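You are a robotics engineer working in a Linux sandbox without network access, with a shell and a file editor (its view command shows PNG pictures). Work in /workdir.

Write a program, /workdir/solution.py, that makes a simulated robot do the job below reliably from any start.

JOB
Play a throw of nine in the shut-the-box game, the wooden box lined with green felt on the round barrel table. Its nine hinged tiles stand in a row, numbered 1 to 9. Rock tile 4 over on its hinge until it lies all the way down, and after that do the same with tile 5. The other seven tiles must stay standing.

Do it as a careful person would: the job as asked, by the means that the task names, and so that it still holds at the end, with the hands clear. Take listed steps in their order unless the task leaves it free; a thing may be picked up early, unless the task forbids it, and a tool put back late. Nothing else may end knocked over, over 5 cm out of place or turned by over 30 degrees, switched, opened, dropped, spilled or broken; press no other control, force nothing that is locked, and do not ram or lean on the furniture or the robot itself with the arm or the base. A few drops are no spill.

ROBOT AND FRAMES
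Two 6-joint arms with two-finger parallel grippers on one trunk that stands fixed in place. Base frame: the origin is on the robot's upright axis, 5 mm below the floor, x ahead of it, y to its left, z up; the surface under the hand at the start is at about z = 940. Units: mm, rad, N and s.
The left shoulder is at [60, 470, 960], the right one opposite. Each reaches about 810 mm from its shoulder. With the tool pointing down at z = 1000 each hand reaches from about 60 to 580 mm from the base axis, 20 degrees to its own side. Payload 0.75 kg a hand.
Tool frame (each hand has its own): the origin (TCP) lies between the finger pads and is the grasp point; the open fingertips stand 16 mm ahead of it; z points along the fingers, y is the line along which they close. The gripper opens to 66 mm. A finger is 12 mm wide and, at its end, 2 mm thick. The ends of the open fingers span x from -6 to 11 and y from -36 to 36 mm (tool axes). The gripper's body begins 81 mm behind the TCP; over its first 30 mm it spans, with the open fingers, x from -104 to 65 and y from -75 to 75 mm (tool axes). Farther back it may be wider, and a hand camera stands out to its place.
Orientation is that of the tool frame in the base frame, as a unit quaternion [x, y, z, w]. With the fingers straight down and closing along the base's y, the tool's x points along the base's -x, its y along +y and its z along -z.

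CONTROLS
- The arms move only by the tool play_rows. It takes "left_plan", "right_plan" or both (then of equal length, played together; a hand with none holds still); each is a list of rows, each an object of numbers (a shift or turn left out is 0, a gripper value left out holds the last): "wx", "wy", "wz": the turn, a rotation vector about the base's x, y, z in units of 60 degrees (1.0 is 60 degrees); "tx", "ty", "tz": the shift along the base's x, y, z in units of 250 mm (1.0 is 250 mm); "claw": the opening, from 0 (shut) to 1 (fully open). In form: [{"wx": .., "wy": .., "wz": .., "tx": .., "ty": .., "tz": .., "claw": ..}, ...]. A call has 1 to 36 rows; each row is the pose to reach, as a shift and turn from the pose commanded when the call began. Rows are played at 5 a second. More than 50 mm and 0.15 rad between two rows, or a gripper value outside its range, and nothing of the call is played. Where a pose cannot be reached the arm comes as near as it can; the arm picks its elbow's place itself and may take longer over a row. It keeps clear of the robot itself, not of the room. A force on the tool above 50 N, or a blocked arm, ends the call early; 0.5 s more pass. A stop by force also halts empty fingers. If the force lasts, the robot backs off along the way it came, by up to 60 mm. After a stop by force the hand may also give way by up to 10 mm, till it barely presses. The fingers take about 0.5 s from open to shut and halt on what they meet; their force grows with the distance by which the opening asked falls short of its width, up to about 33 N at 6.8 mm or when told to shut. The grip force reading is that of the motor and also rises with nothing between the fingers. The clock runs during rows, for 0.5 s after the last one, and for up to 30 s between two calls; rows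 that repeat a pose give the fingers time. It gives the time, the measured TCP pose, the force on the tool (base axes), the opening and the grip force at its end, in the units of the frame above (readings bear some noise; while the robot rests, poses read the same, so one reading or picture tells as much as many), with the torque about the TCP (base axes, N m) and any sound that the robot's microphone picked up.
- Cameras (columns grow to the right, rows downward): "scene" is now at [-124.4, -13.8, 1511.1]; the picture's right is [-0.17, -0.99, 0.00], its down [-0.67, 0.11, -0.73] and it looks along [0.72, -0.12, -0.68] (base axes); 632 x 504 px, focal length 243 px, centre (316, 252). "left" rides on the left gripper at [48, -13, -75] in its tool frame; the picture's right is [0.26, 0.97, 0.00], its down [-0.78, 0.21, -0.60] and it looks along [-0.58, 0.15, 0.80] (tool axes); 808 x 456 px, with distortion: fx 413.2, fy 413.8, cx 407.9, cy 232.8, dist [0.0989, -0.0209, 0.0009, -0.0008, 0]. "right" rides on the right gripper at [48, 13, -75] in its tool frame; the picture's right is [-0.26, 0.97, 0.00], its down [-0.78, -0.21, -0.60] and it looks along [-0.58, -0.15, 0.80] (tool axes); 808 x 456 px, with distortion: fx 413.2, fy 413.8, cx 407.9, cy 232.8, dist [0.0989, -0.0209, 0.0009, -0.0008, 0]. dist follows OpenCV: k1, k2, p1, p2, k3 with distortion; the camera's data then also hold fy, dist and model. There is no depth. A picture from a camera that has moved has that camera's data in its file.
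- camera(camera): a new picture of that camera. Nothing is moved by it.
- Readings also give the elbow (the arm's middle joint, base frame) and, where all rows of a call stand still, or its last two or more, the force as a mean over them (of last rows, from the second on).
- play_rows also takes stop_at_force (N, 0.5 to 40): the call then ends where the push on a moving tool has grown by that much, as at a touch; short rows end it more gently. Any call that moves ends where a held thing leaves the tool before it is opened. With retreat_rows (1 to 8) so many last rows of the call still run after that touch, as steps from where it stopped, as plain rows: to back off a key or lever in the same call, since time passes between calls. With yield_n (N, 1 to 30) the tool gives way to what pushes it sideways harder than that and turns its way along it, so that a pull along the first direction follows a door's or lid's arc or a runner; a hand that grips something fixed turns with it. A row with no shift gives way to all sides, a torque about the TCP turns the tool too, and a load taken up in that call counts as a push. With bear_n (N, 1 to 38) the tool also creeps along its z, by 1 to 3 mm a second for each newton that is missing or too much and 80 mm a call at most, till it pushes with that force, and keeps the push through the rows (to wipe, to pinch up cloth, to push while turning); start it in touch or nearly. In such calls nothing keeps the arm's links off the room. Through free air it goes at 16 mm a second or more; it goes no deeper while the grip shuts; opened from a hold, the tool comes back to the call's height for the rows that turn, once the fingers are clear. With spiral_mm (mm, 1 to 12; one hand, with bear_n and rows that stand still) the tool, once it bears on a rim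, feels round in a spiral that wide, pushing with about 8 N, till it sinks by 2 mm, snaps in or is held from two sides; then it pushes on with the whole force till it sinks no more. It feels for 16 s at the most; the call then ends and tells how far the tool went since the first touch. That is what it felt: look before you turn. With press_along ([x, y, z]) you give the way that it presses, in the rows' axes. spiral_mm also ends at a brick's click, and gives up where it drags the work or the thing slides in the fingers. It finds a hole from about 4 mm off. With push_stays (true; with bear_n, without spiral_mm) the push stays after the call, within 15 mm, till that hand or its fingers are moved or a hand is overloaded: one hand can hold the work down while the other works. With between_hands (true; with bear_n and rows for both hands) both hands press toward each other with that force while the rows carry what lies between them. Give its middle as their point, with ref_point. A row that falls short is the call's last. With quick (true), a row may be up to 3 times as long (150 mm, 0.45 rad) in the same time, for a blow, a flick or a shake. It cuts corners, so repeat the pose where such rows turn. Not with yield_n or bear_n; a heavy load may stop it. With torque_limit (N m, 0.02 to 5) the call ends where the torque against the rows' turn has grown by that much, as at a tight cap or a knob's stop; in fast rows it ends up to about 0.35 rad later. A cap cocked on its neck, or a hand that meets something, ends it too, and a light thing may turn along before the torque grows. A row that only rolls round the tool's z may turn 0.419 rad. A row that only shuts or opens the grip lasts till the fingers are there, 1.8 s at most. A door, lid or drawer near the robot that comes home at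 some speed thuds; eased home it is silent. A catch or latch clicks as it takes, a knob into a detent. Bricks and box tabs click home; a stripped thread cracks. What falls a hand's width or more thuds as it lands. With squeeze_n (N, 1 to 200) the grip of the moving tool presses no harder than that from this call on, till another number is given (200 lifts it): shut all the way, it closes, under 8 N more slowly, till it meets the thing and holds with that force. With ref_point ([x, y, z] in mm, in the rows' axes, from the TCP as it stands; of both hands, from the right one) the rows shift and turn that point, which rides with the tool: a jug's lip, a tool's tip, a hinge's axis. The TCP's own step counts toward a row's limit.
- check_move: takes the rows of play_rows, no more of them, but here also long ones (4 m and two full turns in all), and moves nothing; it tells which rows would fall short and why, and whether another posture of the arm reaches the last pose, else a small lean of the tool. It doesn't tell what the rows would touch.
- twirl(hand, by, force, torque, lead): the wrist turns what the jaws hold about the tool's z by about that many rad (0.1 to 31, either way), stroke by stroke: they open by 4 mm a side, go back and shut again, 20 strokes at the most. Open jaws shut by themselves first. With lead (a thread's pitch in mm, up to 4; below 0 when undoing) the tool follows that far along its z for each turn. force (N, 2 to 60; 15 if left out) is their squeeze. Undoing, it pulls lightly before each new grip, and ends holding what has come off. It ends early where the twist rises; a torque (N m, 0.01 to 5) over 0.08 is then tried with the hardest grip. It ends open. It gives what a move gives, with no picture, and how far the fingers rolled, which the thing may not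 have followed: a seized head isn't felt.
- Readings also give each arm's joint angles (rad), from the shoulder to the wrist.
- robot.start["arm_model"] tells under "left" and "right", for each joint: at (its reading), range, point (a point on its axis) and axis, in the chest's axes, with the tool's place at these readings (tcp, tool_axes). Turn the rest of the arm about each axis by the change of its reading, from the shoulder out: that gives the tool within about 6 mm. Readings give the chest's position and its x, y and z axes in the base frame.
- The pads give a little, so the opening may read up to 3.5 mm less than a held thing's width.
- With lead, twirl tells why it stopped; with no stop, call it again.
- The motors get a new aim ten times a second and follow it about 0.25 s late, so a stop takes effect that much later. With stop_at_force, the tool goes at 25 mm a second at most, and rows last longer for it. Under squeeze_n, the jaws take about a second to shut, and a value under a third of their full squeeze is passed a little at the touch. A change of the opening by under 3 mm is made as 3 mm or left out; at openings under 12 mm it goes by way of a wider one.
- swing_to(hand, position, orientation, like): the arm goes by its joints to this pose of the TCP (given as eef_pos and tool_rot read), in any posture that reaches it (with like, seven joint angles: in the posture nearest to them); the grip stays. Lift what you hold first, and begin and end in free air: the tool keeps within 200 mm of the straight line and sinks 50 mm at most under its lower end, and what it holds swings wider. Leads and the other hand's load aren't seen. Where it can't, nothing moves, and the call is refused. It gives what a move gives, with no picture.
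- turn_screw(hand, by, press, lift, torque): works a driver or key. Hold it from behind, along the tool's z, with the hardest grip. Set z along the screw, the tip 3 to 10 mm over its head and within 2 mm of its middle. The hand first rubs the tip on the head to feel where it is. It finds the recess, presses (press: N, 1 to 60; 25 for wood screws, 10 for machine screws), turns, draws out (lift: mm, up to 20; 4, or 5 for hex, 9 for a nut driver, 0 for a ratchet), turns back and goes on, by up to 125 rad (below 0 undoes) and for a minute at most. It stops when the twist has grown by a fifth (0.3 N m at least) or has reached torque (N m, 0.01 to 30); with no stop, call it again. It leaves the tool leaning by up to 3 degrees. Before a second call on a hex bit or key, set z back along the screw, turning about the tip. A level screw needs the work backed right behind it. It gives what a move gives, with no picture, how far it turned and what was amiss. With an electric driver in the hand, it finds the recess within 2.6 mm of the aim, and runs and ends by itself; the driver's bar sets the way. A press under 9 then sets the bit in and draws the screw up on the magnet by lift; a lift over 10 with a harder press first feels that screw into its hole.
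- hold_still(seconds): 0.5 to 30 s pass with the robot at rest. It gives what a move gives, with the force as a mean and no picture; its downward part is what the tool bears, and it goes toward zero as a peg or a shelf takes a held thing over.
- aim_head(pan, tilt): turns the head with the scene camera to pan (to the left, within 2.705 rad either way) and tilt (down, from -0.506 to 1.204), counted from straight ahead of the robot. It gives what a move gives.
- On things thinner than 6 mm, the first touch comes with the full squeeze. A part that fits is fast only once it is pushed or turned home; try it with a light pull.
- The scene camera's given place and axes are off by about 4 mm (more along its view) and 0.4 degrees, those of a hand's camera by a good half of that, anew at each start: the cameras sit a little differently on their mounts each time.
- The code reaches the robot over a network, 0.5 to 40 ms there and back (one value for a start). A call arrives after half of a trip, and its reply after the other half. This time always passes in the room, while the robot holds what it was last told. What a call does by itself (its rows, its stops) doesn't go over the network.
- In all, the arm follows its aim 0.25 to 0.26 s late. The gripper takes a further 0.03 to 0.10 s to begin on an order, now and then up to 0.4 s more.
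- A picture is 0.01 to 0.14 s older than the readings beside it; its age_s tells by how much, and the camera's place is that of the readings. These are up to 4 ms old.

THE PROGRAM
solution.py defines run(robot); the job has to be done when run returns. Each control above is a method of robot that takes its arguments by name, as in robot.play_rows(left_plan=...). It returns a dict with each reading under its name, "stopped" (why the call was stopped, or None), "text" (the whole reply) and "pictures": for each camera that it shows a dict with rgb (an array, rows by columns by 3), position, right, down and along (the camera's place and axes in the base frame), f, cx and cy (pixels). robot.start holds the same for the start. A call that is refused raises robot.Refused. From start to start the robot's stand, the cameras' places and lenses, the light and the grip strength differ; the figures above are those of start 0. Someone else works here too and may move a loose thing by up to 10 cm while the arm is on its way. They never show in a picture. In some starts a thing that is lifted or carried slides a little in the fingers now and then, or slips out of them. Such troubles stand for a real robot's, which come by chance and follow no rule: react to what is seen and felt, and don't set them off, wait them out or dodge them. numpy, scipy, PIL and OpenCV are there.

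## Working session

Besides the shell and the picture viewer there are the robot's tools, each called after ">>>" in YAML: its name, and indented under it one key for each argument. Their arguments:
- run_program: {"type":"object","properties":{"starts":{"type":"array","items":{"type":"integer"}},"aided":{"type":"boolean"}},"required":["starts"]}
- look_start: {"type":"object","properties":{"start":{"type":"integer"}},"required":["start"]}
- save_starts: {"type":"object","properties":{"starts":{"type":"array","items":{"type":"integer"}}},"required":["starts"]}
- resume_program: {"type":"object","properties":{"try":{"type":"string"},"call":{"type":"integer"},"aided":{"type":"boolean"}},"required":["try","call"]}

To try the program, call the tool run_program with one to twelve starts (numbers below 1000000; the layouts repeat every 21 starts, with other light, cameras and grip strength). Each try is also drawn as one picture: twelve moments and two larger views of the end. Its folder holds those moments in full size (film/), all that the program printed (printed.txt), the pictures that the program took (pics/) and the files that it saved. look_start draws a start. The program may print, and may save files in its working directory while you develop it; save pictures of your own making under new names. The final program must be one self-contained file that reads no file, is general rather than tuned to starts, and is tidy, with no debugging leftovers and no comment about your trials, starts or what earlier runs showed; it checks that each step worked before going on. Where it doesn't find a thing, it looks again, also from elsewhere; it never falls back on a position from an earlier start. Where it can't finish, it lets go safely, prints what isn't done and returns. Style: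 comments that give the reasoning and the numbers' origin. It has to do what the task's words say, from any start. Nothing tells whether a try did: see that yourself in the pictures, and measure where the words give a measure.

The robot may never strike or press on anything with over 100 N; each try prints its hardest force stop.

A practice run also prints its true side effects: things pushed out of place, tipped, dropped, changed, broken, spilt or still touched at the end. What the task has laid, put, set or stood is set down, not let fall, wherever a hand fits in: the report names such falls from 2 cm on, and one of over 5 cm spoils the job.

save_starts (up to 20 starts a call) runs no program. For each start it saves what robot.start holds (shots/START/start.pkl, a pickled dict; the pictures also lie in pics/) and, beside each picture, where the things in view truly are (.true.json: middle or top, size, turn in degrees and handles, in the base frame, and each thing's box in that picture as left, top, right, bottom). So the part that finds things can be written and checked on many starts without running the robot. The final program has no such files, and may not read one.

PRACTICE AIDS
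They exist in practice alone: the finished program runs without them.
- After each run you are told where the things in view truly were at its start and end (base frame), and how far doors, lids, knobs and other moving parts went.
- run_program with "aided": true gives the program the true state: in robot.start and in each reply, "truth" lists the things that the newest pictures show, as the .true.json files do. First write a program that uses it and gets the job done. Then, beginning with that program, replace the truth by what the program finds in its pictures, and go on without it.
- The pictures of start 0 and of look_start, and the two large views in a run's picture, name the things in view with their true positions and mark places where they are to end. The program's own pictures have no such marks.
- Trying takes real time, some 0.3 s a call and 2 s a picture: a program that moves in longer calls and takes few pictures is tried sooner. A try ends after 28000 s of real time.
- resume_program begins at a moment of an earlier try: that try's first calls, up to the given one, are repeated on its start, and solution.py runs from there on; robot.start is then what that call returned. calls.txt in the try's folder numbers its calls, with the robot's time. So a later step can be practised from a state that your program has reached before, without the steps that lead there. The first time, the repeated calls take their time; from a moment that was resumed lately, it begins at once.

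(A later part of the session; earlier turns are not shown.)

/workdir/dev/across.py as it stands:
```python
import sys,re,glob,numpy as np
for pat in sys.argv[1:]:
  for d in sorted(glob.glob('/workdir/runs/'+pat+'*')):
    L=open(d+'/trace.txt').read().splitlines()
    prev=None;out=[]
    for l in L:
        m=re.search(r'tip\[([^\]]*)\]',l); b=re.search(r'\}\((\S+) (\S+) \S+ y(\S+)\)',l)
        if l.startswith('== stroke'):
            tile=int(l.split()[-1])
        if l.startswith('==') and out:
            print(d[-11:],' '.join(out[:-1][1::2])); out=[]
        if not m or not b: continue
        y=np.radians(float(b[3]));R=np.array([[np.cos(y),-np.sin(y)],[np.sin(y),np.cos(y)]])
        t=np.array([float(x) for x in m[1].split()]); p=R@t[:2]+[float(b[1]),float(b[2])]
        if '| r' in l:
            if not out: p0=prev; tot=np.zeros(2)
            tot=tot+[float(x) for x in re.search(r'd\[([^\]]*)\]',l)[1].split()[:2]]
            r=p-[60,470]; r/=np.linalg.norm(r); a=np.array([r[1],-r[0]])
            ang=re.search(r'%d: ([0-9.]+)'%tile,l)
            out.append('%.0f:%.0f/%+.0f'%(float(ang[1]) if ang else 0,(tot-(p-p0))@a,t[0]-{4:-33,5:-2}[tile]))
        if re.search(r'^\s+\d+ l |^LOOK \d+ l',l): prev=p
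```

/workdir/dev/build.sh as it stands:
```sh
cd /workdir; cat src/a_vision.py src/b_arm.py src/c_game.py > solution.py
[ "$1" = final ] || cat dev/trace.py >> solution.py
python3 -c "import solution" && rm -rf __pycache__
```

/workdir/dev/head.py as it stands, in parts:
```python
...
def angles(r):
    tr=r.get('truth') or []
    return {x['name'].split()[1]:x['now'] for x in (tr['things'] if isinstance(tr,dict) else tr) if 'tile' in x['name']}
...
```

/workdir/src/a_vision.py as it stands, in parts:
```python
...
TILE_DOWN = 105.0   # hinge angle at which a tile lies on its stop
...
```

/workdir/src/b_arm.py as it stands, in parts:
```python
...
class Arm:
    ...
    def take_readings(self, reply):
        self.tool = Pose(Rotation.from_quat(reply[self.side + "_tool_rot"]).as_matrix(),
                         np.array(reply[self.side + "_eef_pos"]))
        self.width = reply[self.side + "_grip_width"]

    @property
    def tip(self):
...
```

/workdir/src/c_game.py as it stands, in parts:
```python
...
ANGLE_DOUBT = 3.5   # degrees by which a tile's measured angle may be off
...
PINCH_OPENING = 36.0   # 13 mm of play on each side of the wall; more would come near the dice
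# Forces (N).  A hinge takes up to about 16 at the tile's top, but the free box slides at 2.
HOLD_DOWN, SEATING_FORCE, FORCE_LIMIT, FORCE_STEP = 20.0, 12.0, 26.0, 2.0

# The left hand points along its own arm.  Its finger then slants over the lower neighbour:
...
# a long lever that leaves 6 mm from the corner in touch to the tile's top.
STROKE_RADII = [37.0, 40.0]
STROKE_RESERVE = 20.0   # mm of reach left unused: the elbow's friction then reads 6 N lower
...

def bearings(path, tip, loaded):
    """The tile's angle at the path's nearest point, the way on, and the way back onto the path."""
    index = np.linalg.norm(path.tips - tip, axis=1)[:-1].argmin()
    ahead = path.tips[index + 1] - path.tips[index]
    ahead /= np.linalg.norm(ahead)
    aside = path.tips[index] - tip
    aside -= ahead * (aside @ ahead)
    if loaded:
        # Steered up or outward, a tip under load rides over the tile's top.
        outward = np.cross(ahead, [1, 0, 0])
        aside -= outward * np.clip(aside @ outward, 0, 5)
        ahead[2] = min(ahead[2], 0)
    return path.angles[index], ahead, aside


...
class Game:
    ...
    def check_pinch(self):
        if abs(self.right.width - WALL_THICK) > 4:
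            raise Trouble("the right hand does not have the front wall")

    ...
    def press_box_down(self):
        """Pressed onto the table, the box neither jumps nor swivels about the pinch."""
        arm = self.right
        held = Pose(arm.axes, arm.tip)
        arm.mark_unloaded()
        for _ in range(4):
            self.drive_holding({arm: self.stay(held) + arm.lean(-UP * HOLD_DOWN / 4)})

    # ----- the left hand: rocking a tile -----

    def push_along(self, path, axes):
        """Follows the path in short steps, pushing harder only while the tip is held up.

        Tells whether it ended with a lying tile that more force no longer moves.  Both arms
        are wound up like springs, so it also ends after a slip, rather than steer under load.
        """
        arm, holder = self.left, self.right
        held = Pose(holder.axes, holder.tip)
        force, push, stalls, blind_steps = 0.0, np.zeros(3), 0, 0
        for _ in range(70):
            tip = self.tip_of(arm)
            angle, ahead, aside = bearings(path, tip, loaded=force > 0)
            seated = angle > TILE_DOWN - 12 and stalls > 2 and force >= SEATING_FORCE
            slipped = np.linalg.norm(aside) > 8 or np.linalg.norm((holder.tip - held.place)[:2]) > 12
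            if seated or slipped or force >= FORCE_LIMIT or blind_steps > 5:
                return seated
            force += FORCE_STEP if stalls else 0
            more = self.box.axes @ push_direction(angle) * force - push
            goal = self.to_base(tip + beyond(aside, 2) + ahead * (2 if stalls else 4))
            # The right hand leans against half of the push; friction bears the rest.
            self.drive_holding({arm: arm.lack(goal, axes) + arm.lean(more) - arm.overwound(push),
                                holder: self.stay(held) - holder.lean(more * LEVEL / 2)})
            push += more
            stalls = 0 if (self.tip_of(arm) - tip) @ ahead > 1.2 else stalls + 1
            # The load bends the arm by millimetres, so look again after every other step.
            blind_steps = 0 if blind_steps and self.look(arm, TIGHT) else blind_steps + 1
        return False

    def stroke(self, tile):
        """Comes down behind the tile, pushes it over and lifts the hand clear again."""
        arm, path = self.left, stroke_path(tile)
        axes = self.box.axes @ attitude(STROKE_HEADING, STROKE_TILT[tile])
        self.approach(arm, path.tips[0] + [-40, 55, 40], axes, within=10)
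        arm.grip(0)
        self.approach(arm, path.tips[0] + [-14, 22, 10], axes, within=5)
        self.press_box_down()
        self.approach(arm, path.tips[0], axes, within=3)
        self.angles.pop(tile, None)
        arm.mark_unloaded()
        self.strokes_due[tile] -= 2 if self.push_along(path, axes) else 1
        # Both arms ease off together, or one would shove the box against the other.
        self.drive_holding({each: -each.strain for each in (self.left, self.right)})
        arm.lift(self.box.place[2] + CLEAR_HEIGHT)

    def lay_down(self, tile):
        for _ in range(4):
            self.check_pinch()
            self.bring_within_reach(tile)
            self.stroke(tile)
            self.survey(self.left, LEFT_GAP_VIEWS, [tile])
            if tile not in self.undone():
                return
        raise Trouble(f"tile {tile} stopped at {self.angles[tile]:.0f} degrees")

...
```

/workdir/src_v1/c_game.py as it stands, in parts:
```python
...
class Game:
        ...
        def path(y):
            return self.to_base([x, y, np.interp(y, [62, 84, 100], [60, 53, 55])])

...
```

```bash
cd /workdir; python3 dev/sum.py 017 | cut -c1-150 | grep -v surveys; cat > dev/push.sh <<'E'
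# compact push steps: dev/push.sh run from to
sed -n "$2,$3p" /workdir/runs/$1/trace.txt | grep '| r' | sed -E 's/^ +//; s/ l d/ /; s/ \| r d\[[^]]*\] F\[[^]]*\]//; s/4: 105.0, //; s/ +\{/ {/; s/ [0-9]+ y-?[0-9]+\)/)/; s/tip//; s/: the force.*one//' | cut -c1-110
E
sh dev/push.sh 017_start6 36 200 | awk 'NR>6'
```

```text
# 017_start16 | Starting over: stopped in row 3 (left hand): the force on the tool passed its limit at 50 N (the readings are from after the stop); th
    stroke 4 @42 steps 33 Fmax [42. 38.] x -35..-27 zmax 54 end [-29.  24.  28.] minsh 0.52 fails 0 {4: 105.0} 516 -3 955 y-2 -> 520 -5 955 y-2
    stroke 5 @115 steps 31 Fmax [46. 39.] x -8..4 zmax 56 end [ 3. 28. 29.] minsh 0.59 fails 0 {4: 105.0, 5: 105.0} 515 3 955 y-3 -> 521 2 955 y-3
    stroke 5 @210 steps 30 Fmax [29. 33.] x -5..1 zmax 57 end [ 1. 19. 29.] minsh 0.56 fails 0 {4: 105.0, 5: 105.0} 519 7 955 y-4 -> 523 9 955 y-3
# 017_start18 | Done: tiles 4 and 5 lie down and the others stand.
    stroke 4 @40 steps 30 Fmax [35. 35.] x -35..-28 zmax 56 end [-30.  22.  25.] minsh 0.54 fails 0 {4: 105.0} 481 -32 959 y-6 -> 487 -34 959 y-6
    stroke 5 @104 steps 31 Fmax [38. 31.] x -2..2 zmax 54 end [ 2. 27. 29.] minsh 0.57 fails 0 {4: 105.0, 5: 105.0} 487 -34 959 y-6 -> 494 -37 959 y-6
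# 017_start6 | Starting over: stopped in row 2 (left hand): the force on the tool passed its limit at 50 N (the readings are from after the stop); the
    stroke 4 @38 steps 37 Fmax [49. 38.] x -33..-28 zmax 56 end [-29.  28.  27.] minsh 0.45 fails 0 {4: 105.0} 495 -24 955 y-4 -> 499 -25 955 y-4
    stroke 5 @113 steps 32 Fmax [46. 42.] x -5..2 zmax 55 end [-2. 30. 28.] minsh 0.55 fails 0 {4: 105.0, 5: 105.0} 499 -25 955 y-4 -> 505 -28 955 y-4
    stroke 5 @209 steps 30 Fmax [39. 40.] x -4..0 zmax 58 end [ 0. 22. 30.] minsh 0.48 fails 0 {4: 105.0, 5: 105.0} 497 -20 955 y-5 -> 500 -20 955 y-5
52 [-3 -4 -0] [-30.1 85.9 51.2] F[2 8 12] {4: 0.2}(497 -25)
53 [-2 -4 -0] [-31.8 86.7 51.2] F[-8 20 4] {4: 0.4}(497 -25)
55 [-2 -4 -0] [-32.0 84.9 51.9] F[-16 28 -0] {4: 2.8}(497 -25)
56 [-0 -3 0] [-32.0 80.3 53.2] F[-14 27 -1] {4: 8.7}(497 -25)
58 [-0 -4 0] [-32.7 77.3 54.1] F[-17 30 -2] {4: 12.6}(497 -25)
59 [-0 -4 0] [-32.6 74.4 54.7] F[-20 33 -2] {4: 16.4}(498 -25)
61 [-0 -4 0] [-32.0 70.5 55.6] F[-19 32 -1] {4: 23.3}(498 -25)
62 [-0 -4 0] [-31.4 66.2 54.5] F[-17 31 -2] {4: 29.6}(498 -25)
64 [-0 -4 -0] [-29.4 64.6 55.1] F[-17 32 -3] {4: 32.5}(498 -25)
65 [-2 -4 -0] [-29.3 63.9 55.2] F[-6 23 4] {4: 33.6}(498 -25)
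67 [-3 -3 -0] [-29.1 60.9 56.3] F[5 12 9] {4: 37.6}(498 -25)
68 [-2 -4 -3] [-29.6 58.3 56.4] F[-13 29 -1] {4: 41.1}(498 -25)
70 [-0 -2 -3] [-29.9 55.3 56.3] F[-13 30 -0] {4: 45.2}(498 -25)
71 [-0 -3 -3] [-29.8 54.0 55.8] F[-10 26 4] {4: 47.1}(498 -25)
73 [1 -2 -2] [-30.4 48.9 53.7] F[-13 28 0] {4: 54.4}(498 -25)
74 [-0 -3 -6] [-30.3 46.2 51.9] F[-8 26 6] {4: 59.0}(498 -25)
76 [-0 -2 -5] [-29.1 42.6 47.7] F[-10 28 3] {4: 65.4}(498 -25)
77 [0 -1 -5] [-29.1 39.6 44.7] F[-9 26 6] {4: 71.2}(498 -25)
79 [1 -0 -5] [-29.1 38.0 42.4] F[-3 20 10] {4: 74.5}(498 -25)
80 [1 0 -4] [-29.1 37.7 42.1] F[-1 17 15] {4: 75.0}(498 -25)
82 [-1 -0 -6] [-28.7 37.1 41.5] F[-8 25 12] {4: 75.8}(498 -25)
83 [-1 -0 -7] [-28.8 36.8 41.0] F[-11 26 15] {4: 76.8}(498 -25)
85 [0 1 -8] [-28.8 32.3 36.9] F[-1 16 22] {4: 84.0}(498 -25)
86 [1 1 -5] [-29.1 31.3 35.3] F[-2 16 21] {4: 87.7}(498 -25)
88 [2 2 -4] [-28.9 30.8 34.4] F[2 9 25] {4: 88.8}(498 -25)
89 [-0 1 -7] [-29.4 28.8 28.6] F[1 7 25] {4: 100.2}(498 -25)
91 [-0 1 -4] [-29.0 27.8 26.6] F[9 -1 30] {4: 105.0}(498 -25)
92 [-1 1 -4] [-28.8 27.6 26.4] F[20 -12 40] {4: 105.0}(498 -25)
94 [-0 1 -7] [-28.8 27.7 26.8] F[20 -12 43] {4: 105.0}(498 -25)
95 [-1 1 -7] [-29.1 28.1 26.9] F[-11 21 26] {4: 105.0}(499 -25)
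97 [19 -1 70] [-28.4 26.4 27.7] F[-19 20 -5] {4: 105.0}(499 -25)
116 [-0 -4 0] [-2.8 97.6 50.7] F[-16 14 -5] {4: 105.0}(499 -25)
117 [-0 -4 0] [-2.9 93.1 50.9] F[-16 13 -6] {4: 105.0}(499 -25)
119 [-0 -4 -0] [-2.5 89.2 51.3] F[-16 15 -6] {4: 105.0}(499 -25)
120 [-0 -4 0] [-2.3 85.5 51.6] F[-18 16 -6] {4: 105.0}(499 -25)
122 [-0 -4 -0] [-2.1 85.7 51.8] F[-21 22 -5] {4: 105.0}(500 -25)
123 [-3 -5 -0] [-2.7 85.9 51.6] F[-22 25 -3] {4: 105.0}(500 -25)
125 [-3 -5 -0] [-2.7 85.7 51.6] F[-22 28 -3] {4: 105.0}(500 -25)
126 [-3 -5 -0] [-2.4 84.1 52.4] F[-22 28 -0] {5: 2.1}(500 -25)
128 [-0 -3 -0] [-1.1 82.3 52.9] F[-23 30 -2] {5: 4.0}(501 -26)
129 [-0 -3 0] [-1.2 79.3 54.2] F[-23 31 -2] {5: 7.8}(502 -26)
131 [-0 -4 0] [-0.8 78.2 53.4] F[-20 32 -2] {5: 9.9}(503 -27)
132 [-0 -4 0] [-1.2 74.6 54.3] F[-21 30 -2] {5: 15.3}(503 -27)
134 [-0 -4 0] [-1.1 71.2 54.8] F[-21 32 -2] {5: 21.1}(503 -27)
135 [-0 -4 0] [0.8 67.6 53.5] F[-20 30 -2] {5: 26.4}(503 -27)
137 [-0 -3 0] [2.2 66.2 53.0] F[-19 32 -3] {5: 28.5}(503 -27)
138 [-0 -1 -0] [2.5 66.3 52.8] F[-13 27 1] {5: 28.6}(503 -27)
140 [-2 -1 -0] [2.2 66.2 53.2] F[-10 25 2] {5: 28.7}(503 -27)
141 [-3 -3 -0] [2.1 65.1 53.1] F[0 18 6] {5: 30.4}(503 -27)
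143 [-3 -3 -0] [2.5 64.2 53.9] F[-3 20 4] {5: 31.6}(503 -27)
144 [-1 -2 -0] [2.3 63.6 53.8] F[-12 30 -2] {5: 32.3}(503 -27)
146 [-2 -2 -0] [2.0 63.4 53.3] F[-12 33 -3] {5: 33.1}(503 -27)
147 [-3 -3 -0] [-4.5 55.9 53.7] F[-3 20 3] {5: 43.8}(503 -27)
149 [2 -4 -13] [-4.6 48.5 50.3] F[-8 23 4] {5: 55.5}(503 -27)
150 [3 -2 -13] [-4.9 41.1 45.1] F[-12 26 5] {5: 68.4}(503 -27)
152 [5 1 -13] [-3.0 38.9 42.9] F[3 11 21] {5: 71.7}(503 -27)
153 [1 -2 -4] [-3.0 37.3 40.8] F[-16 29 13] {5: 76.6}(503 -27)
155 [3 -0 -6] [-2.9 34.6 37.2] F[-18 28 14] {5: 85.9}(504 -27)
156 [4 2 -6] [-3.1 32.2 33.4] F[-10 16 22] {5: 94.7}(504 -27)
158 [4 2 -5] [-3.1 31.0 28.6] F[-29 32 15] {5: 104.2}(504 -27)
159 [1 0 -4] [-2.3 29.9 28.2] F[-2 8 32] {5: 105.0}(504 -27)
161 [0 -1 -7] [-2.4 29.6 28.1] F[-28 31 20] {5: 105.0}(505 -28)
162 [0 -1 -7] [-1.8 30.9 29.6] F[0 0 1] stopped in row 2 (left hand) {5: 105.0}(505 -28)
```

```bash
cd /workdir; python3 - <<'E'
p='src/c_game.py'; s=open(p).read()
def rep(a,b):
    global s
    assert s.count(a)==1,(s.count(a),a)
    s=s.replace(a,b)
rep('''# Forces (N).  A hinge takes up to about 16 at the tile's top, but the free box slides at 2.
HOLD_DOWN, SEATING_FORCE, FORCE_LIMIT, FORCE_STEP = 20.0, 12.0, 26.0, 2.0
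''','''# Forces (N).  A hinge takes up to about 20 at the tile's top, but the free box slides at 2.
HOLD_DOWN, FORCE_LIMIT, FORCE_STEP = 20.0, 26.0, 2.0
SEATING_FORCES = [12.0, 18.0, 24.0, 24.0]   # each further stroke presses the tile home harder
READING_LIMIT = 40.0   # the reading includes the joints' friction; at 50 the robot stops itself
''')
rep("def push_along(self, path, axes):","def push_along(self, path, axes, seating):")
rep('''            seated = angle > TILE_DOWN - 12 and stalls > 2 and force >= SEATING_FORCE
''','''            firm = (stalls > 2 and force >= seating) or (stalls > 0 and arm.force > READING_LIMIT)
            seated = firm and angle > TILE_DOWN - 12
''')
rep("def stroke(self, tile):","def stroke(self, tile, seating):")
rep("self.push_along(path, axes)","self.push_along(path, axes, seating)")
rep('''        for _ in range(4):
            self.check_pinch()
''','''        for seating in SEATING_FORCES:
            self.check_pinch()
''')
rep("self.stroke(tile)","self.stroke(tile, seating)")
open(p,'w').write(s)
p='src/b_arm.py'; s=open(p).read()
rep('''_grip_width"]
''','''_grip_width"]
        self.force = np.linalg.norm(reply[self.side + "_wrist_force"])
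''')
open(p,'w').write(s)
E
sh dev/build.sh; rm -f trace.txt
```

```text
(no output)
```

>>> run_program:
  starts: [20,21,22,23,24,25,29,31]
  aided: true

```text
start 20: the program ran to its end; ended at 224 s after 185 calls; force stops 0; side effects: none; picture: runs/018_start20/film.png
truly, at the start (base frame, mm): number four tile middle [546.0, -45.0, 975.0], turned to -0.0 degrees (shut 0.0, open 105.0); number five tile middle [580.0, -48.0, 975.0], turned to -0.0 degrees (shut 0.0, open 105.0); cork coaster middle [415.0, 222.0, 935.0], turned 174.0 degrees; number one tile middle [445.0, -35.0, 975.0], turned to -0.0 degrees (shut 0.0, open 105.0); number two tile middle [479.0, -38.0, 975.0], turned to -0.0 degrees (shut 0.0, open 105.0); number three tile middle [512.0, -42.0, 975.0], turned to -0.0 degrees (shut 0.0, open 105.0); die middle [529.0, -161.0, 949.0], turned -161.0 degrees; dice game middle [574.0, -115.0, 948.0], turned -6.0 degrees; number six tile middle [614.0, -51.0, 975.0], turned to -0.0 degrees (shut 0.0, open 105.0); die middle [621.0, -150.0, 949.0], turned -121.0 degrees; number seven tile middle [648.0, -55.0, 975.0], turned to -0.0 degrees (shut 0.0, open 105.0); table menu middle [659.0, 248.0, 1011.0], turned -156.0 degrees
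truly, at the end (base frame, mm): number four tile middle [543.0, -72.0, 957.0], turned to 105.0 degrees (shut 0.0, open 105.0); number five tile middle [577.0, -75.0, 957.0], turned to 105.0 degrees (shut 0.0, open 105.0); cork coaster middle [415.0, 222.0, 935.0], turned 174.0 degrees; die middle [530.0, -160.0, 949.0], turned -160.0 degrees; number one tile middle [444.0, -35.0, 975.0], turned to -0.0 degrees (shut 0.0, open 105.0)
truly, parts that move: number four tile turns from 0 (shut) to 105 (open) degrees: -0 at the start, -0 to 105 on the way, 105 at the end; number five tile turns from 0 (shut) to 105 (open) degrees: -0 at the start, -0 to 105 on the way, 105 at the end; number one tile turns from 0 (shut) to 105 (open) degrees: -0 at the start, -0 to -0 on the way, -0 at the end; number two tile turns from 0 (shut) to 105 (open) degrees: -0 at the start, -0 to -0 on the way, -0 at the end; number three tile turns from 0 (shut) to 105 (open) degrees: -0 at the start, -0 to -0 on the way, -0 at the end; number six tile turns from 0 (shut) to 105 (open) degrees: -0 at the start, -0 to -0 on the way, 0 at the end; number seven tile turns from 0 (shut) to 105 (open) degrees: -0 at the start, -0 to -0 on the way, -0 at the end; number eight tile turns from 0 (shut) to 105 (open) degrees: -0 at the start, -0 to -0 on the way, -0 at the end
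Done: tiles 4 and 5 lie down and the others stand.

start 21: the program ran to its end; ended at 228 s after 190 calls; force stops 0; side effects: none; picture: runs/018_start21/film.png
truly, at the start (base frame, mm): number four tile middle [567.0, -62.0, 982.0], turned to -0.0 degrees (shut 0.0, open 105.0); number five tile middle [600.0, -65.0, 982.0], turned to -0.0 degrees (shut 0.0, open 105.0); number one tile middle [465.0, -53.0, 982.0], turned to -0.0 degrees (shut 0.0, open 105.0); number two tile middle [499.0, -56.0, 982.0], turned to -0.0 degrees (shut 0.0, open 105.0); die middle [550.0, -179.0, 956.0], turned -160.0 degrees; number three tile middle [533.0, -59.0, 982.0], turned to -0.0 degrees (shut 0.0, open 105.0); dice game middle [594.0, -132.0, 955.0], turned -5.0 degrees; cork coaster middle [434.0, 204.0, 942.0], turned 175.0 degrees; die middle [641.0, -167.0, 956.0], turned -120.0 degrees; number six tile middle [634.0, -69.0, 982.0], turned to -0.0 degrees (shut 0.0, open 105.0); number seven tile middle [668.0, -72.0, 982.0], turned to -0.0 degrees (shut 0.0, open 105.0)
truly, at the end (base frame, mm): number four tile middle [565.0, -86.0, 964.0], turned to 105.0 degrees (shut 0.0, open 105.0); number five tile middle [599.0, -89.0, 964.0], turned to 105.0 degrees (shut 0.0, open 105.0); cork coaster middle [434.0, 204.0, 942.0], turned 175.0 degrees; die middle [552.0, -175.0, 956.0], turned -161.0 degrees; number one tile middle [466.0, -49.0, 982.0], turned to -0.0 degrees (shut 0.0, open 105.0); number two tile middle [500.0, -52.0, 982.0], turned to -0.0 degrees (shut 0.0, open 105.0)
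truly, parts that move: number four tile turns from 0 (shut) to 105 (open) degrees: -0 at the start, -0 to 105 on the way, 105 at the end; number five tile turns from 0 (shut) to 105 (open) degrees: -0 at the start, -0 to 105 on the way, 105 at the end; number one tile turns from 0 (shut) to 105 (open) degrees: -0 at the start, -0 to -0 on the way, -0 at the end; number two tile turns from 0 (shut) to 105 (open) degrees: -0 at the start, -0 to -0 on the way, -0 at the end; number three tile turns from 0 (shut) to 105 (open) degrees: -0 at the start, -0 to -0 on the way, -0 at the end; number six tile turns from 0 (shut) to 105 (open) degrees: -0 at the start, -0 to -0 on the way, -0 at the end; number seven tile turns from 0 (shut) to 105 (open) degrees: -0 at the start, -0 to -0 on the way, -0 at the end; number eight tile turns from 0 (shut) to 105 (open) degrees: -0 at the start, -0 to -0 on the way, -0 at the end
Done: tiles 4 and 5 lie down and the others stand.

start 22: the program ran to its end; ended at 218 s after 180 calls; force stops 0; side effects: none; picture: runs/018_start22/film.png
truly, at the start (base frame, mm): number four tile middle [577.0, -9.0, 981.0], turned to -0.0 degrees (shut 0.0, open 105.0); number five tile middle [611.0, -7.0, 981.0], turned to -0.0 degrees (shut 0.0, open 105.0); cork coaster middle [410.0, 237.0, 940.0], turned -177.0 degrees; number one tile middle [475.0, -13.0, 981.0], turned to -0.0 degrees (shut 0.0, open 105.0); number two tile middle [509.0, -12.0, 981.0], turned to -0.0 degrees (shut 0.0, open 105.0); number three tile middle [543.0, -10.0, 981.0], turned to -0.0 degrees (shut 0.0, open 105.0); die middle [576.0, -126.0, 955.0], turned -152.0 degrees; dice game middle [614.0, -74.0, 954.0], turned 3.0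 degrees; number six tile middle [645.0, -6.0, 981.0], turned to -0.0 degrees (shut 0.0, open 105.0)
truly, at the end (base frame, mm): number four tile middle [579.0, -33.0, 963.0], turned to 105.0 degrees (shut 0.0, open 105.0); number five tile middle [613.0, -31.0, 963.0], turned to 105.0 degrees (shut 0.0, open 105.0); cork coaster middle [410.0, 237.0, 940.0], turned -177.0 degrees; table menu middle [648.0, 297.0, 1017.0], turned -147.0 degrees
truly, parts that move: number four tile turns from 0 (shut) to 105 (open) degrees: -0 at the start, -0 to 105 on the way, 105 at the end; number five tile turns from 0 (shut) to 105 (open) degrees: -0 at the start, -0 to 105 on the way, 105 at the end; number one tile turns from 0 (shut) to 105 (open) degrees: -0 at the start, -0 to -0 on the way, -0 at the end; number two tile turns from 0 (shut) to 105 (open) degrees: -0 at the start, -0 to -0 on the way, -0 at the end; number three tile turns from 0 (shut) to 105 (open) degrees: -0 at the start, -0 to -0 on the way, -0 at the end; number six tile turns from 0 (shut) to 105 (open) degrees: -0 at the start, -0 to -0 on the way, -0 at the end; number seven tile turns from 0 (shut) to 105 (open) degrees: -0 at the start, -0 to -0 on the way, -0 at the end; number eight tile turns from 0 (shut) to 105 (open) degrees: -0 at the start, -0 to -0 on the way, -0 at the end
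Done: tiles 4 and 5 lie down and the others stand.

start 23: the program ran to its end; ended at 225 s after 182 calls; force stops 0; side effects: none; picture: runs/018_start23/film.png
truly, at the start (base frame, mm): number four tile middle [576.0, 3.0, 969.0], turned to -0.0 degrees (shut 0.0, open 105.0); number five tile middle [610.0, 4.0, 969.0], turned to -0.0 degrees (shut 0.0, open 105.0); number one tile middle [474.0, 1.0, 969.0], turned to -0.0 degrees (shut 0.0, open 105.0); number two tile middle [508.0, 2.0, 969.0], turned to -0.0 degrees (shut 0.0, open 105.0); cork coaster middle [416.0, 253.0, 929.0], turned -179.0 degrees; number three tile middle [542.0, 3.0, 969.0], turned to -0.0 degrees (shut 0.0, open 105.0); die middle [572.0, -114.0, 943.0], turned -154.0 degrees; dice game middle [611.0, -64.0, 942.0], turned 1.0 degrees; number six tile middle [644.0, 4.0, 969.0], turned to -0.0 degrees (shut 0.0, open 105.0); die middle [662.0, -93.0, 943.0], turned -114.0 degrees; number seven tile middle [678.0, 5.0, 969.0], turned to -0.0 degrees (shut 0.0, open 105.0)
truly, at the end (base frame, mm): number four tile middle [578.0, -25.0, 951.0], turned to 105.0 degrees (shut 0.0, open 105.0); number five tile middle [612.0, -25.0, 951.0], turned to 105.0 degrees (shut 0.0, open 105.0); cork coaster middle [416.0, 253.0, 929.0], turned -179.0 degrees; table menu middle [655.0, 307.0, 1005.0], turned -149.0 degrees
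truly, parts that move: number four tile turns from 0 (shut) to 105 (open) degrees: -0 at the start, -0 to 105 on the way, 105 at the end; number five tile turns from 0 (shut) to 105 (open) degrees: -0 at the start, -0 to 105 on the way, 105 at the end; number one tile turns from 0 (shut) to 105 (open) degrees: -0 at the start, -0 to -0 on the way, -0 at the end; number two tile turns from 0 (shut) to 105 (open) degrees: -0 at the start, -0 to -0 on the way, -0 at the end; number three tile turns from 0 (shut) to 105 (open) degrees: -0 at the start, -0 to -0 on the way, -0 at the end; number six tile turns from 0 (shut) to 105 (open) degrees: -0 at the start, -0 to -0 on the way, -0 at the end; number seven tile turns from 0 (shut) to 105 (open) degrees: -0 at the start, -0 to -0 on the way, -0 at the end; number eight tile turns from 0 (shut) to 105 (open) degrees: -0 at the start, -0 to -0 on the way, -0 at the end
Done: tiles 4 and 5 lie down and the others stand.

start 24: the program ran to its end; ended at 212 s after 175 calls; force stops 0; side effects: none; picture: runs/018_start24/film.png
truly, at the start (base frame, mm): number four tile middle [531.0, 35.0, 976.0], turned to -0.0 degrees (shut 0.0, open 105.0); number five tile middle [565.0, 39.0, 976.0], turned to -0.0 degrees (shut 0.0, open 105.0); cork coaster middle [347.0, 268.0, 936.0], turned -173.0 degrees; number one tile middle [430.0, 23.0, 976.0], turned to -0.0 degrees (shut 0.0, open 105.0); number two tile middle [464.0, 27.0, 976.0], turned to -0.0 degrees (shut 0.0, open 105.0); number three tile middle [497.0, 31.0, 976.0], turned to -0.0 degrees (shut 0.0, open 105.0); die middle [539.0, -83.0, 951.0], turned -148.0 degrees; table menu middle [580.0, 345.0, 1013.0], turned -143.0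 degrees; number six tile middle [599.0, 42.0, 976.0], turned to -0.0 degrees (shut 0.0, open 105.0); dice game middle [573.0, -28.0, 950.0], turned 7.0 degrees; number seven tile middle [633.0, 46.0, 976.0], turned to -0.0 degrees (shut 0.0, open 105.0); die middle [626.0, -52.0, 951.0], turned -108.0 degrees; number eight tile middle [666.0, 50.0, 976.0], turned to -0.0 degrees (shut 0.0, open 105.0)
truly, at the end (base frame, mm): number four tile middle [536.0, 9.0, 959.0], turned to 105.0 degrees (shut 0.0, open 105.0); number five tile middle [570.0, 13.0, 959.0], turned to 105.0 degrees (shut 0.0, open 105.0); cork coaster middle [347.0, 268.0, 936.0], turned -173.0 degrees; table menu middle [580.0, 345.0, 1013.0], turned -143.0 degrees; number one tile middle [431.0, 25.0, 976.0], turned to -0.0 degrees (shut 0.0, open 105.0)
truly, parts that move: number four tile turns from 0 (shut) to 105 (open) degrees: -0 at the start, -0 to 105 on the way, 105 at the end; number five tile turns from 0 (shut) to 105 (open) degrees: -0 at the start, -0 to 105 on the way, 105 at the end; number one tile turns from 0 (shut) to 105 (open) degrees: -0 at the start, -0 to -0 on the way, -0 at the end; number two tile turns from 0 (shut) to 105 (open) degrees: -0 at the start, -0 to -0 on the way, -0 at the end; number three tile turns from 0 (shut) to 105 (open) degrees: -0 at the start, -0 to -0 on the way, -0 at the end; number six tile turns from 0 (shut) to 105 (open) degrees: -0 at the start, -0 to -0 on the way, -0 at the end; number seven tile turns from 0 (shut) to 105 (open) degrees: -0 at the start, -0 to -0 on the way, -0 at the end; number eight tile turns from 0 (shut) to 105 (open) degrees: -0 at the start, -0 to -0 on the way, -0 at the end
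Done: tiles 4 and 5 lie down and the others stand.

start 25: the program ran to its end; ended at 208 s after 169 calls; force stops 0; side effects: none; picture: runs/018_start25/film.png
truly, at the start (base frame, mm): number four tile middle [534.0, -23.0, 969.0], turned to -0.0 degrees (shut 0.0, open 105.0); number five tile middle [568.0, -26.0, 969.0], turned to -0.0 degrees (shut 0.0, open 105.0); number one tile middle [433.0, -15.0, 969.0], turned to -0.0 degrees (shut 0.0, open 105.0); number two tile middle [466.0, -18.0, 969.0], turned to -0.0 degrees (shut 0.0, open 105.0); cork coaster middle [399.0, 241.0, 929.0], turned 175.0 degrees; number three tile middle [500.0, -20.0, 969.0], turned to -0.0 degrees (shut 0.0, open 105.0); die middle [519.0, -139.0, 943.0], turned -160.0 degrees; dice game middle [563.0, -93.0, 942.0], turned -5.0 degrees; number six tile middle [602.0, -28.0, 969.0], turned to -0.0 degrees (shut 0.0, open 105.0); die middle [610.0, -127.0, 943.0], turned -120.0 degrees; number seven tile middle [636.0, -31.0, 969.0], turned to -0.0 degrees (shut 0.0, open 105.0); number eight tile middle [670.0, -34.0, 969.0], turned to -0.0 degrees (shut 0.0, open 105.0); table menu middle [642.0, 272.0, 1005.0], turned -155.0 degrees
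truly, at the end (base frame, mm): number four tile middle [531.0, -48.0, 951.0], turned to 105.0 degrees (shut 0.0, open 105.0); number five tile middle [565.0, -50.0, 951.0], turned to 105.0 degrees (shut 0.0, open 105.0); cork coaster middle [399.0, 241.0, 929.0], turned 175.0 degrees; die middle [519.0, -137.0, 943.0], turned -159.0 degrees; table menu middle [642.0, 272.0, 1005.0], turned -155.0 degrees
truly, parts that move: number four tile turns from 0 (shut) to 105 (open) degrees: -0 at the start, -0 to 105 on the way, 105 at the end; number five tile turns from 0 (shut) to 105 (open) degrees: -0 at the start, -0 to 105 on the way, 105 at the end; number one tile turns from 0 (shut) to 105 (open) degrees: -0 at the start, -0 to -0 on the way, -0 at the end; number two tile turns from 0 (shut) to 105 (open) degrees: -0 at the start, -0 to -0 on the way, -0 at the end; number three tile turns from 0 (shut) to 105 (open) degrees: -0 at the start, -0 to -0 on the way, -0 at the end; number six tile turns from 0 (shut) to 105 (open) degrees: -0 at the start, -0 to -0 on the way, -0 at the end; number seven tile turns from 0 (shut) to 105 (open) degrees: -0 at the start, -0 to -0 on the way, -0 at the end; number eight tile turns from 0 (shut) to 105 (open) degrees: -0 at the start, -0 to -0 on the way, -0 at the end
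Done: tiles 4 and 5 lie down and the others stand.

start 29: the program ran to its end; ended at 220 s after 180 calls; force stops 0; side effects: none; picture: runs/018_start29/film.png
truly, at the start (base frame, mm): number four tile middle [526.0, 34.0, 969.0], turned to -0.0 degrees (shut 0.0, open 105.0); number five tile middle [560.0, 35.0, 969.0], turned to -0.0 degrees (shut 0.0, open 105.0); number one tile middle [424.0, 34.0, 969.0], turned to -0.0 degrees (shut 0.0, open 105.0); number two tile middle [458.0, 34.0, 969.0], turned to -0.0 degrees (shut 0.0, open 105.0); cork coaster middle [368.0, 286.0, 929.0], turned -180.0 degrees; number three tile middle [492.0, 34.0, 969.0], turned to -0.0 degrees (shut 0.0, open 105.0); die middle [521.0, -83.0, 943.0], turned -155.0 degrees; dice game middle [560.0, -32.0, 942.0], turned 0.0 degrees; number six tile middle [594.0, 35.0, 969.0], turned to -0.0 degrees (shut 0.0, open 105.0); die middle [610.0, -62.0, 943.0], turned -115.0 degrees; number seven tile middle [628.0, 35.0, 969.0], turned to -0.0 degrees (shut 0.0, open 105.0); number eight tile middle [662.0, 36.0, 969.0], turned to -0.0 degrees (shut 0.0, open 105.0); table menu middle [607.0, 338.0, 1005.0], turned -150.0 degrees
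truly, at the end (base frame, mm): number four tile middle [525.0, 6.0, 951.0], turned to 105.0 degrees (shut 0.0, open 105.0); number five tile middle [559.0, 6.0, 951.0], turned to 105.0 degrees (shut 0.0, open 105.0); cork coaster middle [368.0, 286.0, 929.0], turned -180.0 degrees; table menu middle [607.0, 338.0, 1005.0], turned -150.0 degrees; die middle [519.0, -84.0, 943.0], turned -155.0 degrees; number one tile middle [423.0, 33.0, 969.0], turned to -0.0 degrees (shut 0.0, open 105.0)
truly, parts that move: number four tile turns from 0 (shut) to 105 (open) degrees: -0 at the start, -0 to 105 on the way, 105 at the end; number five tile turns from 0 (shut) to 105 (open) degrees: -0 at the start, -0 to 105 on the way, 105 at the end; number one tile turns from 0 (shut) to 105 (open) degrees: -0 at the start, -0 to -0 on the way, -0 at the end; number two tile turns from 0 (shut) to 105 (open) degrees: -0 at the start, -0 to -0 on the way, -0 at the end; number three tile turns from 0 (shut) to 105 (open) degrees: -0 at the start, -0 to -0 on the way, -0 at the end; number six tile turns from 0 (shut) to 105 (open) degrees: -0 at the start, -0 to -0 on the way, -0 at the end; number seven tile turns from 0 (shut) to 105 (open) degrees: -0 at the start, -0 to -0 on the way, -0 at the end; number eight tile turns from 0 (shut) to 105 (open) degrees: -0 at the start, -0 to -0 on the way, -0 at the end
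Done: tiles 4 and 5 lie down and the others stand.

start 31: the program ran to its end; ended at 215 s after 178 calls; force stops 0; side effects: none; picture: runs/018_start31/film.png
truly, at the start (base frame, mm): number four tile middle [519.0, 58.0, 984.0], turned to -0.0 degrees (shut 0.0, open 105.0); number five tile middle [553.0, 58.0, 984.0], turned to -0.0 degrees (shut 0.0, open 105.0); cork coaster middle [361.0, 309.0, 944.0], turned -180.0 degrees; number one tile middle [417.0, 57.0, 984.0], turned to -0.0 degrees (shut 0.0, open 105.0); number two tile middle [451.0, 57.0, 984.0], turned to -0.0 degrees (shut 0.0, open 105.0); number three tile middle [485.0, 58.0, 984.0], turned to -0.0 degrees (shut 0.0, open 105.0); number six tile middle [587.0, 58.0, 984.0], turned to -0.0 degrees (shut 0.0, open 105.0); table menu middle [600.0, 361.0, 1020.0], turned -150.0 degrees; dice game middle [553.0, -9.0, 957.0], turned 0.0 degrees; die middle [513.0, -59.0, 958.0], turned -155.0 degrees; number seven tile middle [621.0, 59.0, 984.0], turned to -0.0 degrees (shut 0.0, open 105.0); number eight tile middle [655.0, 59.0, 984.0], turned to -0.0 degrees (shut 0.0, open 105.0); die middle [603.0, -39.0, 958.0], turned -115.0 degrees
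truly, at the end (base frame, mm): number four tile middle [520.0, 29.0, 966.0], turned to 105.0 degrees (shut 0.0, open 105.0); number five tile middle [554.0, 30.0, 966.0], turned to 105.0 degrees (shut 0.0, open 105.0); cork coaster middle [361.0, 309.0, 944.0], turned -180.0 degrees; table menu middle [600.0, 361.0, 1020.0], turned -150.0 degrees; number one tile middle [418.0, 57.0, 984.0], turned to -0.0 degrees (shut 0.0, open 105.0); number two tile middle [452.0, 57.0, 984.0], turned to -0.0 degrees (shut 0.0, open 105.0)
truly, parts that move: number four tile turns from 0 (shut) to 105 (open) degrees: -0 at the start, -0 to 105 on the way, 105 at the end; number five tile turns from 0 (shut) to 105 (open) degrees: -0 at the start, -0 to 105 on the way, 105 at the end; number one tile turns from 0 (shut) to 105 (open) degrees: -0 at the start, -0 to -0 on the way, -0 at the end; number two tile turns from 0 (shut) to 105 (open) degrees: -0 at the start, -0 to -0 on the way, -0 at the end; number three tile turns from 0 (shut) to 105 (open) degrees: -0 at the start, -0 to -0 on the way, -0 at the end; number six tile turns from 0 (shut) to 105 (open) degrees: -0 at the start, -0 to -0 on the way, -0 at the end; number seven tile turns from 0 (shut) to 105 (open) degrees: -0 at the start, -0 to -0 on the way, -0 at the end; number eight tile turns from 0 (shut) to 105 (open) degrees: -0 at the start, -0 to -0 on the way, -0 at the end
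Done: tiles 4 and 5 lie down and the others stand.
```

```bash
cd /workdir; python3 dev/sum.py 018 | sed -E 's/ \| Done.*//; s/\{[^}]*\}//g; s/ +/ /g' | cut -c1-120; python3 dev/across.py 018 | awk '{m=0; for(i=2;i<=NF;i++){split($i,a,"[:/]"); if(a[2]+0>m)m=a[2]+0}; printf "%s:%s ",$1,m}'; echo; for d in runs/018*; do grep CAL $d/trace.txt | tr '\n' ' '; echo; done
```

```text
# 018_start20
 stroke 4 @39 steps 33 Fmax [31. 33.] x -34..-30 zmax 60 end [-32. 21. 29.] minsh 0.53 fails 0 495 -25 948 y-6 -> 496 -2
 stroke 5 @107 steps 32 Fmax [26. 37.] x -3..2 zmax 53 end [-2. 20. 28.] minsh 0.54 fails 0 496 -24 948 y-6 -> 500 -21 9
 surveys r0.74 l0.63 l0.62 l0.56 r0.60 | find 0.56 0.54 0.56 0.56 0.57
# 018_start21
 stroke 4 @37 steps 35 Fmax [32. 38.] x -33..-30 zmax 59 end [-32. 20. 28.] minsh 0.53 fails 0 502 -23 955 y-6 -> 505 -2
 stroke 5 @109 steps 33 Fmax [40. 38.] x -3..1 zmax 59 end [-2. 19. 28.] minsh 0.57 fails 0 505 -20 955 y-6 -> 510 -18 9
 surveys r0.71 l0.60 l0.60 l0.55 r0.61 | find 0.64 0.57 0.55 0.57 0.64
# 018_start22
 stroke 4 @37 steps 32 Fmax [42. 40.] x -33..-28 zmax 56 end [-28. 31. 29.] minsh 0.54 fails 0 525 15 954 y3 -> 531 13 9
 stroke 5 @104 steps 31 Fmax [35. 43.] x -2..2 zmax 54 end [ 2. 30. 29.] minsh 0.54 fails 0 531 13 954 y3 -> 537 12 954 
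 surveys r0.73 l0.62 l0.62 l0.54 r0.59 | find 0.63 0.58 0.56 0.57 0.65
# 018_start23
 stroke 4 @36 steps 31 Fmax [34. 38.] x -34..-29 zmax 55 end [-33. 21. 29.] minsh 0.53 fails 0 536 11 942 y0 -> 538 11 9
 stroke 5 @103 steps 33 Fmax [40. 43.] x -3..1 zmax 60 end [-1. 19. 28.] minsh 0.56 fails 0 538 12 942 y1 -> 542 14 942 
 surveys r0.73 l0.63 l0.62 l0.55 r0.60 | find 0.55 0.50 0.51 0.51 0.58
# 018_start24
 stroke 4 @32 steps 32 Fmax [37. 37.] x -36..-31 zmax 59 end [-34. 20. 28.] minsh 0.53 fails 0 539 9 950 y5 -> 542 11 95
 stroke 5 @99 steps 33 Fmax [40. 45.] x -3..0 zmax 57 end [ 0. 19. 28.] minsh 0.48 fails 0 542 11 950 y6 -> 545 13 950 y
 surveys r0.71 l0.64 l0.63 l0.55 r0.61 | find 0.58 0.54 0.53 0.54 0.60
# 018_start25
 stroke 4 @35 steps 30 Fmax [33. 39.] x -34..-29 zmax 55 end [-29. 24. 28.] minsh 0.56 fails 0 497 -20 942 y-4 -> 501 -2
 stroke 5 @99 steps 28 Fmax [32. 40.] x -4..2 zmax 53 end [ 1. 25. 29.] minsh 0.57 fails 0 501 -21 942 y-4 -> 506 -20 94
 surveys r0.76 l0.63 l0.60 l0.52 r0.62 | find 0.60 0.54 0.57 0.58 0.59
# 018_start29
 stroke 4 @38 steps 32 Fmax [41. 27.] x -32..-30 zmax 55 end [-32. 22. 28.] minsh 0.55 fails 0 532 -3 942 y0 -> 539 -6 9
 stroke 5 @109 steps 31 Fmax [40. 27.] x -2..1 zmax 53 end [-0. 25. 30.] minsh 0.53 fails 0 535 0 942 y0 -> 541 -1 942 y
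 surveys r0.73 l0.58 l0.57 l0.51 r0.59 | find 0.52 0.48 0.48 0.49 0.51
# 018_start31
 stroke 4 @31 steps 31 Fmax [37. 43.] x -37..-27 zmax 55 end [-29. 24. 27.] minsh 0.56 fails 0 538 13 957 y-2 -> 543 11 
 stroke 5 @101 steps 34 Fmax [35. 42.] x -3..2 zmax 55 end [ 1. 27. 29.] minsh 0.55 fails 0 536 20 957 y-3 -> 543 21 957
 surveys r0.74 l0.62 l0.61 l0.53 r0.59 | find 0.61 0.53 0.54 0.54 0.61
018_start20:10 018_start20:13 018_start21:10 018_start21:5 018_start22:28 018_start22:27 018_start23:17 018_start23:10 018_start24:8 018_start24:9 018_start25:31 018_start25:22 018_start29:17 018_start29:17 018_start31:40 018_start31:33 
CAL left sh0.94 [ 1.   1.  -1.8] CAL right sh0.87 [-2.7  2.4 -0. ] 
CAL left sh0.80 [ 2.8  3.1 -2.2] CAL right sh0.93 [ 0.2  0.2 -1.7] 
CAL left sh0.89 [ 3.7  1.  -4. ] CAL right sh0.92 [-3.   0.8 -0.3] 
CAL left sh0.93 [0.9 2.1 0.5] CAL right sh0.91 [ 1.4  0.1 -2.3] 
CAL left sh0.88 [0.7 3.  3.9] CAL right sh0.92 [-0.8  3.4 -0.1] 
CAL left sh0.91 [ 1.1 -0.6 -2.7] CAL right sh0.89 [-0.8  0.8 -1.2] 
CAL left sh0.90 [ 0.5  4.  -0.4] CAL right sh0.93 [-4.6 -0.4  3.2] 
CAL left sh0.93 [ 2.1  2.2 -1.4] CAL right sh0.88 [-5.9 -1.   3.4] 
```

View /workdir/runs/018_start21/film.png

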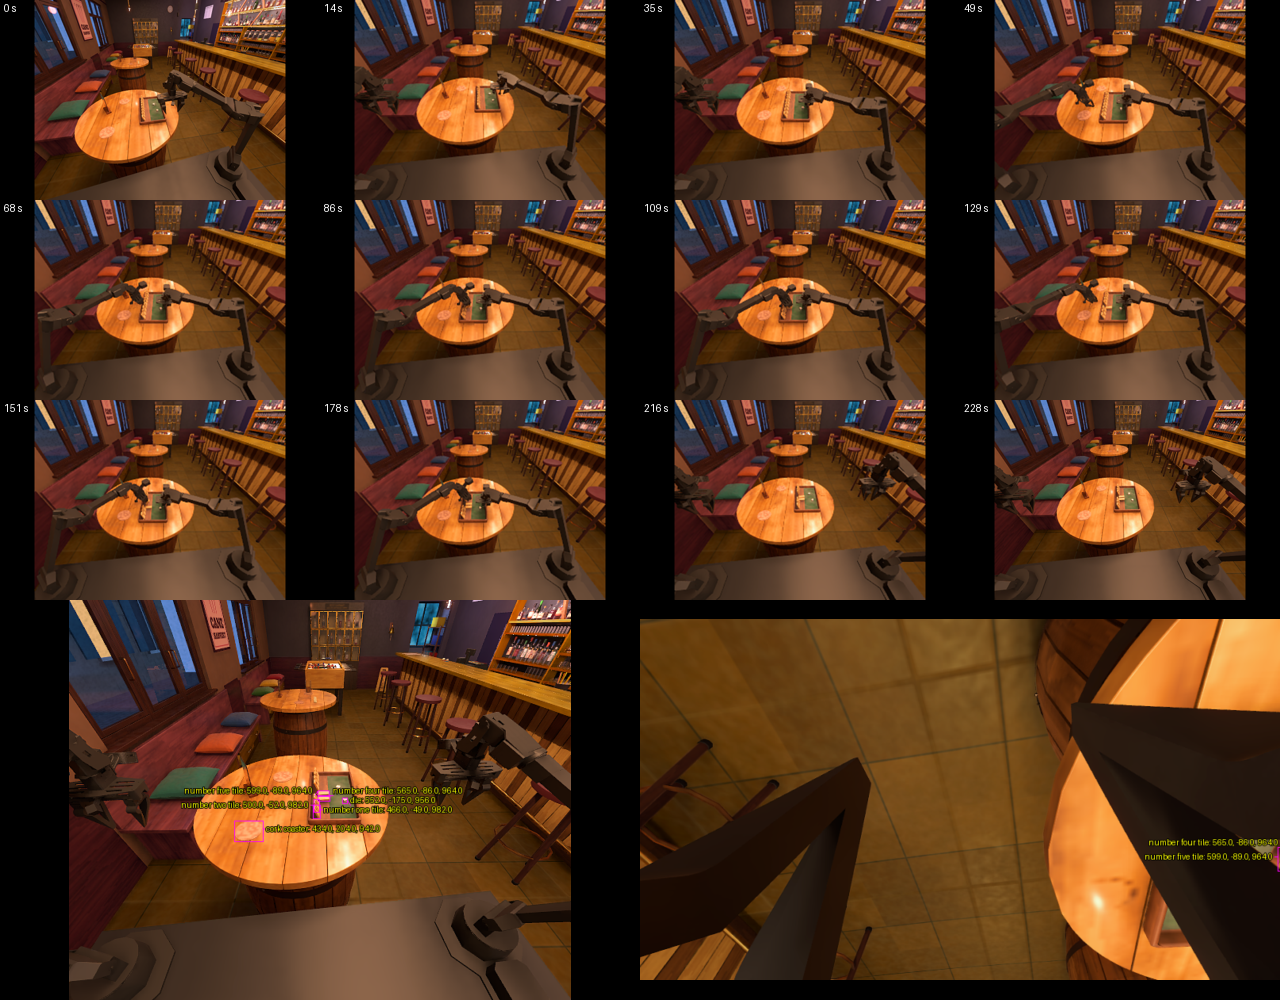

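```bash
cd /workdir; sh dev/push.sh 018_start23 103 170 | awk 'NR>3' | cut -c1-75
```

```text
110 [0 -4 0] [-1.4 85.0 51.9] F[-21 16 -4] {5: 0.5}(541 13)
112 [0 -4 0] [-0.8 82.0 53.1] F[-19 15 -2] {5: 4.8}(541 13)
113 [0 -4 2] [-0.3 79.9 53.3] F[-19 16 -4] {5: 7.3}(541 13)
115 [-0 -4 2] [1.2 78.5 53.1] F[-17 16 -6] {5: 9.8}(541 13)
116 [-2 -3 2] [1.4 77.2 53.5] F[-17 16 -7] {5: 11.9}(541 13)
118 [-2 -3 2] [-0.6 74.7 54.4] F[-16 15 -6] {5: 15.8}(541 13)
119 [-0 -4 1] [-0.8 68.9 58.0] F[-11 11 -1] {5: 24.2}(541 13)
121 [0 -4 0] [-0.6 63.7 59.7] F[-17 16 -5] {5: 30.6}(541 13)
122 [-1 -4 -1] [-1.5 59.1 59.0] F[-18 17 -5] {5: 36.7}(541 13)
124 [-0 -4 -1] [-1.8 56.3 58.5] F[-18 16 -4] {5: 40.2}(541 13)
125 [-0 -4 -1] [-1.4 52.6 57.7] F[-18 17 -4] {5: 45.3}(541 13)
127 [-0 -4 -1] [-3.0 48.5 58.4] F[-10 12 1] {5: 49.1}(541 13)
128 [0 -3 -3] [-2.8 44.1 55.8] F[-15 15 -2] {5: 55.3}(541 13)
130 [0 -3 -3] [-3.2 39.9 53.1] F[-17 16 -4] {5: 61.4}(541 13)
131 [0 -3 -3] [-3.1 37.2 52.7] F[0 4 5] {5: 64.0}(541 13)
133 [0 -2 -4] [-3.3 33.6 48.5] F[-17 16 -1] {5: 70.9}(541 14)
134 [0 -2 -3] [-3.3 30.8 45.3] F[-14 12 0] {5: 77.4}(542 14)
136 [0 -2 -4] [-2.9 26.7 40.6] F[-19 16 -2] {5: 84.9}(542 14)
137 [0 -2 -4] [-2.1 24.7 39.3] F[0 2 7] {5: 88.2}(542 14)
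139 [-0 -1 -4] [-1.3 23.4 36.8] F[6 -2 9] {5: 91.3}(542 14)
140 [-0 -1 -4] [-2.3 21.9 31.9] F[-8 7 3] {5: 99.0}(542 14)
142 [-0 -0 -4] [-2.5 20.9 28.7] F[6 -4 8] {5: 104.6}(542 14)
143 [-0 0 -4] [-2.1 20.4 28.2] F[8 -4 12] {5: 105.0}(542 14)
145 [0 0 -8] [-1.9 20.1 28.0] F[-2 5 11] {5: 105.0}(542 14)
146 [0 1 -8] [-1.6 20.0 27.8] F[-12 10 10] {5: 105.0}(542 14)
148 [0 1 -8] [-2.1 20.1 28.2] F[-14 12 13] {5: 105.0}(542 14)
149 [0 1 -8] [-2.1 19.9 28.4] F[-21 18 15] {5: 105.0}(542 14)
151 [-0 1 -8] [-1.4 19.4 28.2] F[12 -7 34] {5: 105.0}(542 14)
152 [-0 2 -8] [-1.1 19.4 28.1] F[11 -8 38] {5: 105.0}(542 14)
154 [5 -8 60] [-1.7 19.1 28.5] F[-4 3 2] {5: 105.0}(542 14)
```

```bash
cd /workdir; python3 - <<'E'
p='src/c_game.py'; s=open(p).read()
def rep(a,b):
    global s
    assert s.count(a)==1,(s.count(a),a)
    s=s.replace(a,b)
rep("STROKE_RADII = [37.0, 40.0]","STROKE_RADII = [36.5, 39.0]")
rep("def bearings(path, tip, loaded):","def bearings(path, tip, touch):")
rep('''    """The tile's angle at the path's nearest point, the way on, and the way back onto the path."""''',
'''    """The angle at the path's nearest point, the way on, and the way back onto the path.

    The tip meets the tile at the angle `touch`.
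    """''')
rep("    if loaded:\n","    if path.angles[index] >= touch - ANGLE_DOUBT:\n")
rep("bearings(path, tip, loaded=force > 0)","bearings(path, tip, touch)")
rep("def push_along(self, path, axes, seating):","def push_along(self, path, axes, touch, seating):")
rep("self.push_along(path, axes, seating)","self.push_along(path, axes, touch, seating)")
rep("        self.angles.pop(tile, None)\n","        touch = self.angles.pop(tile)\n")
open(p,'w').write(s)
E
sh dev/build.sh; rm -f trace.txt
```

```text
(no output)
```

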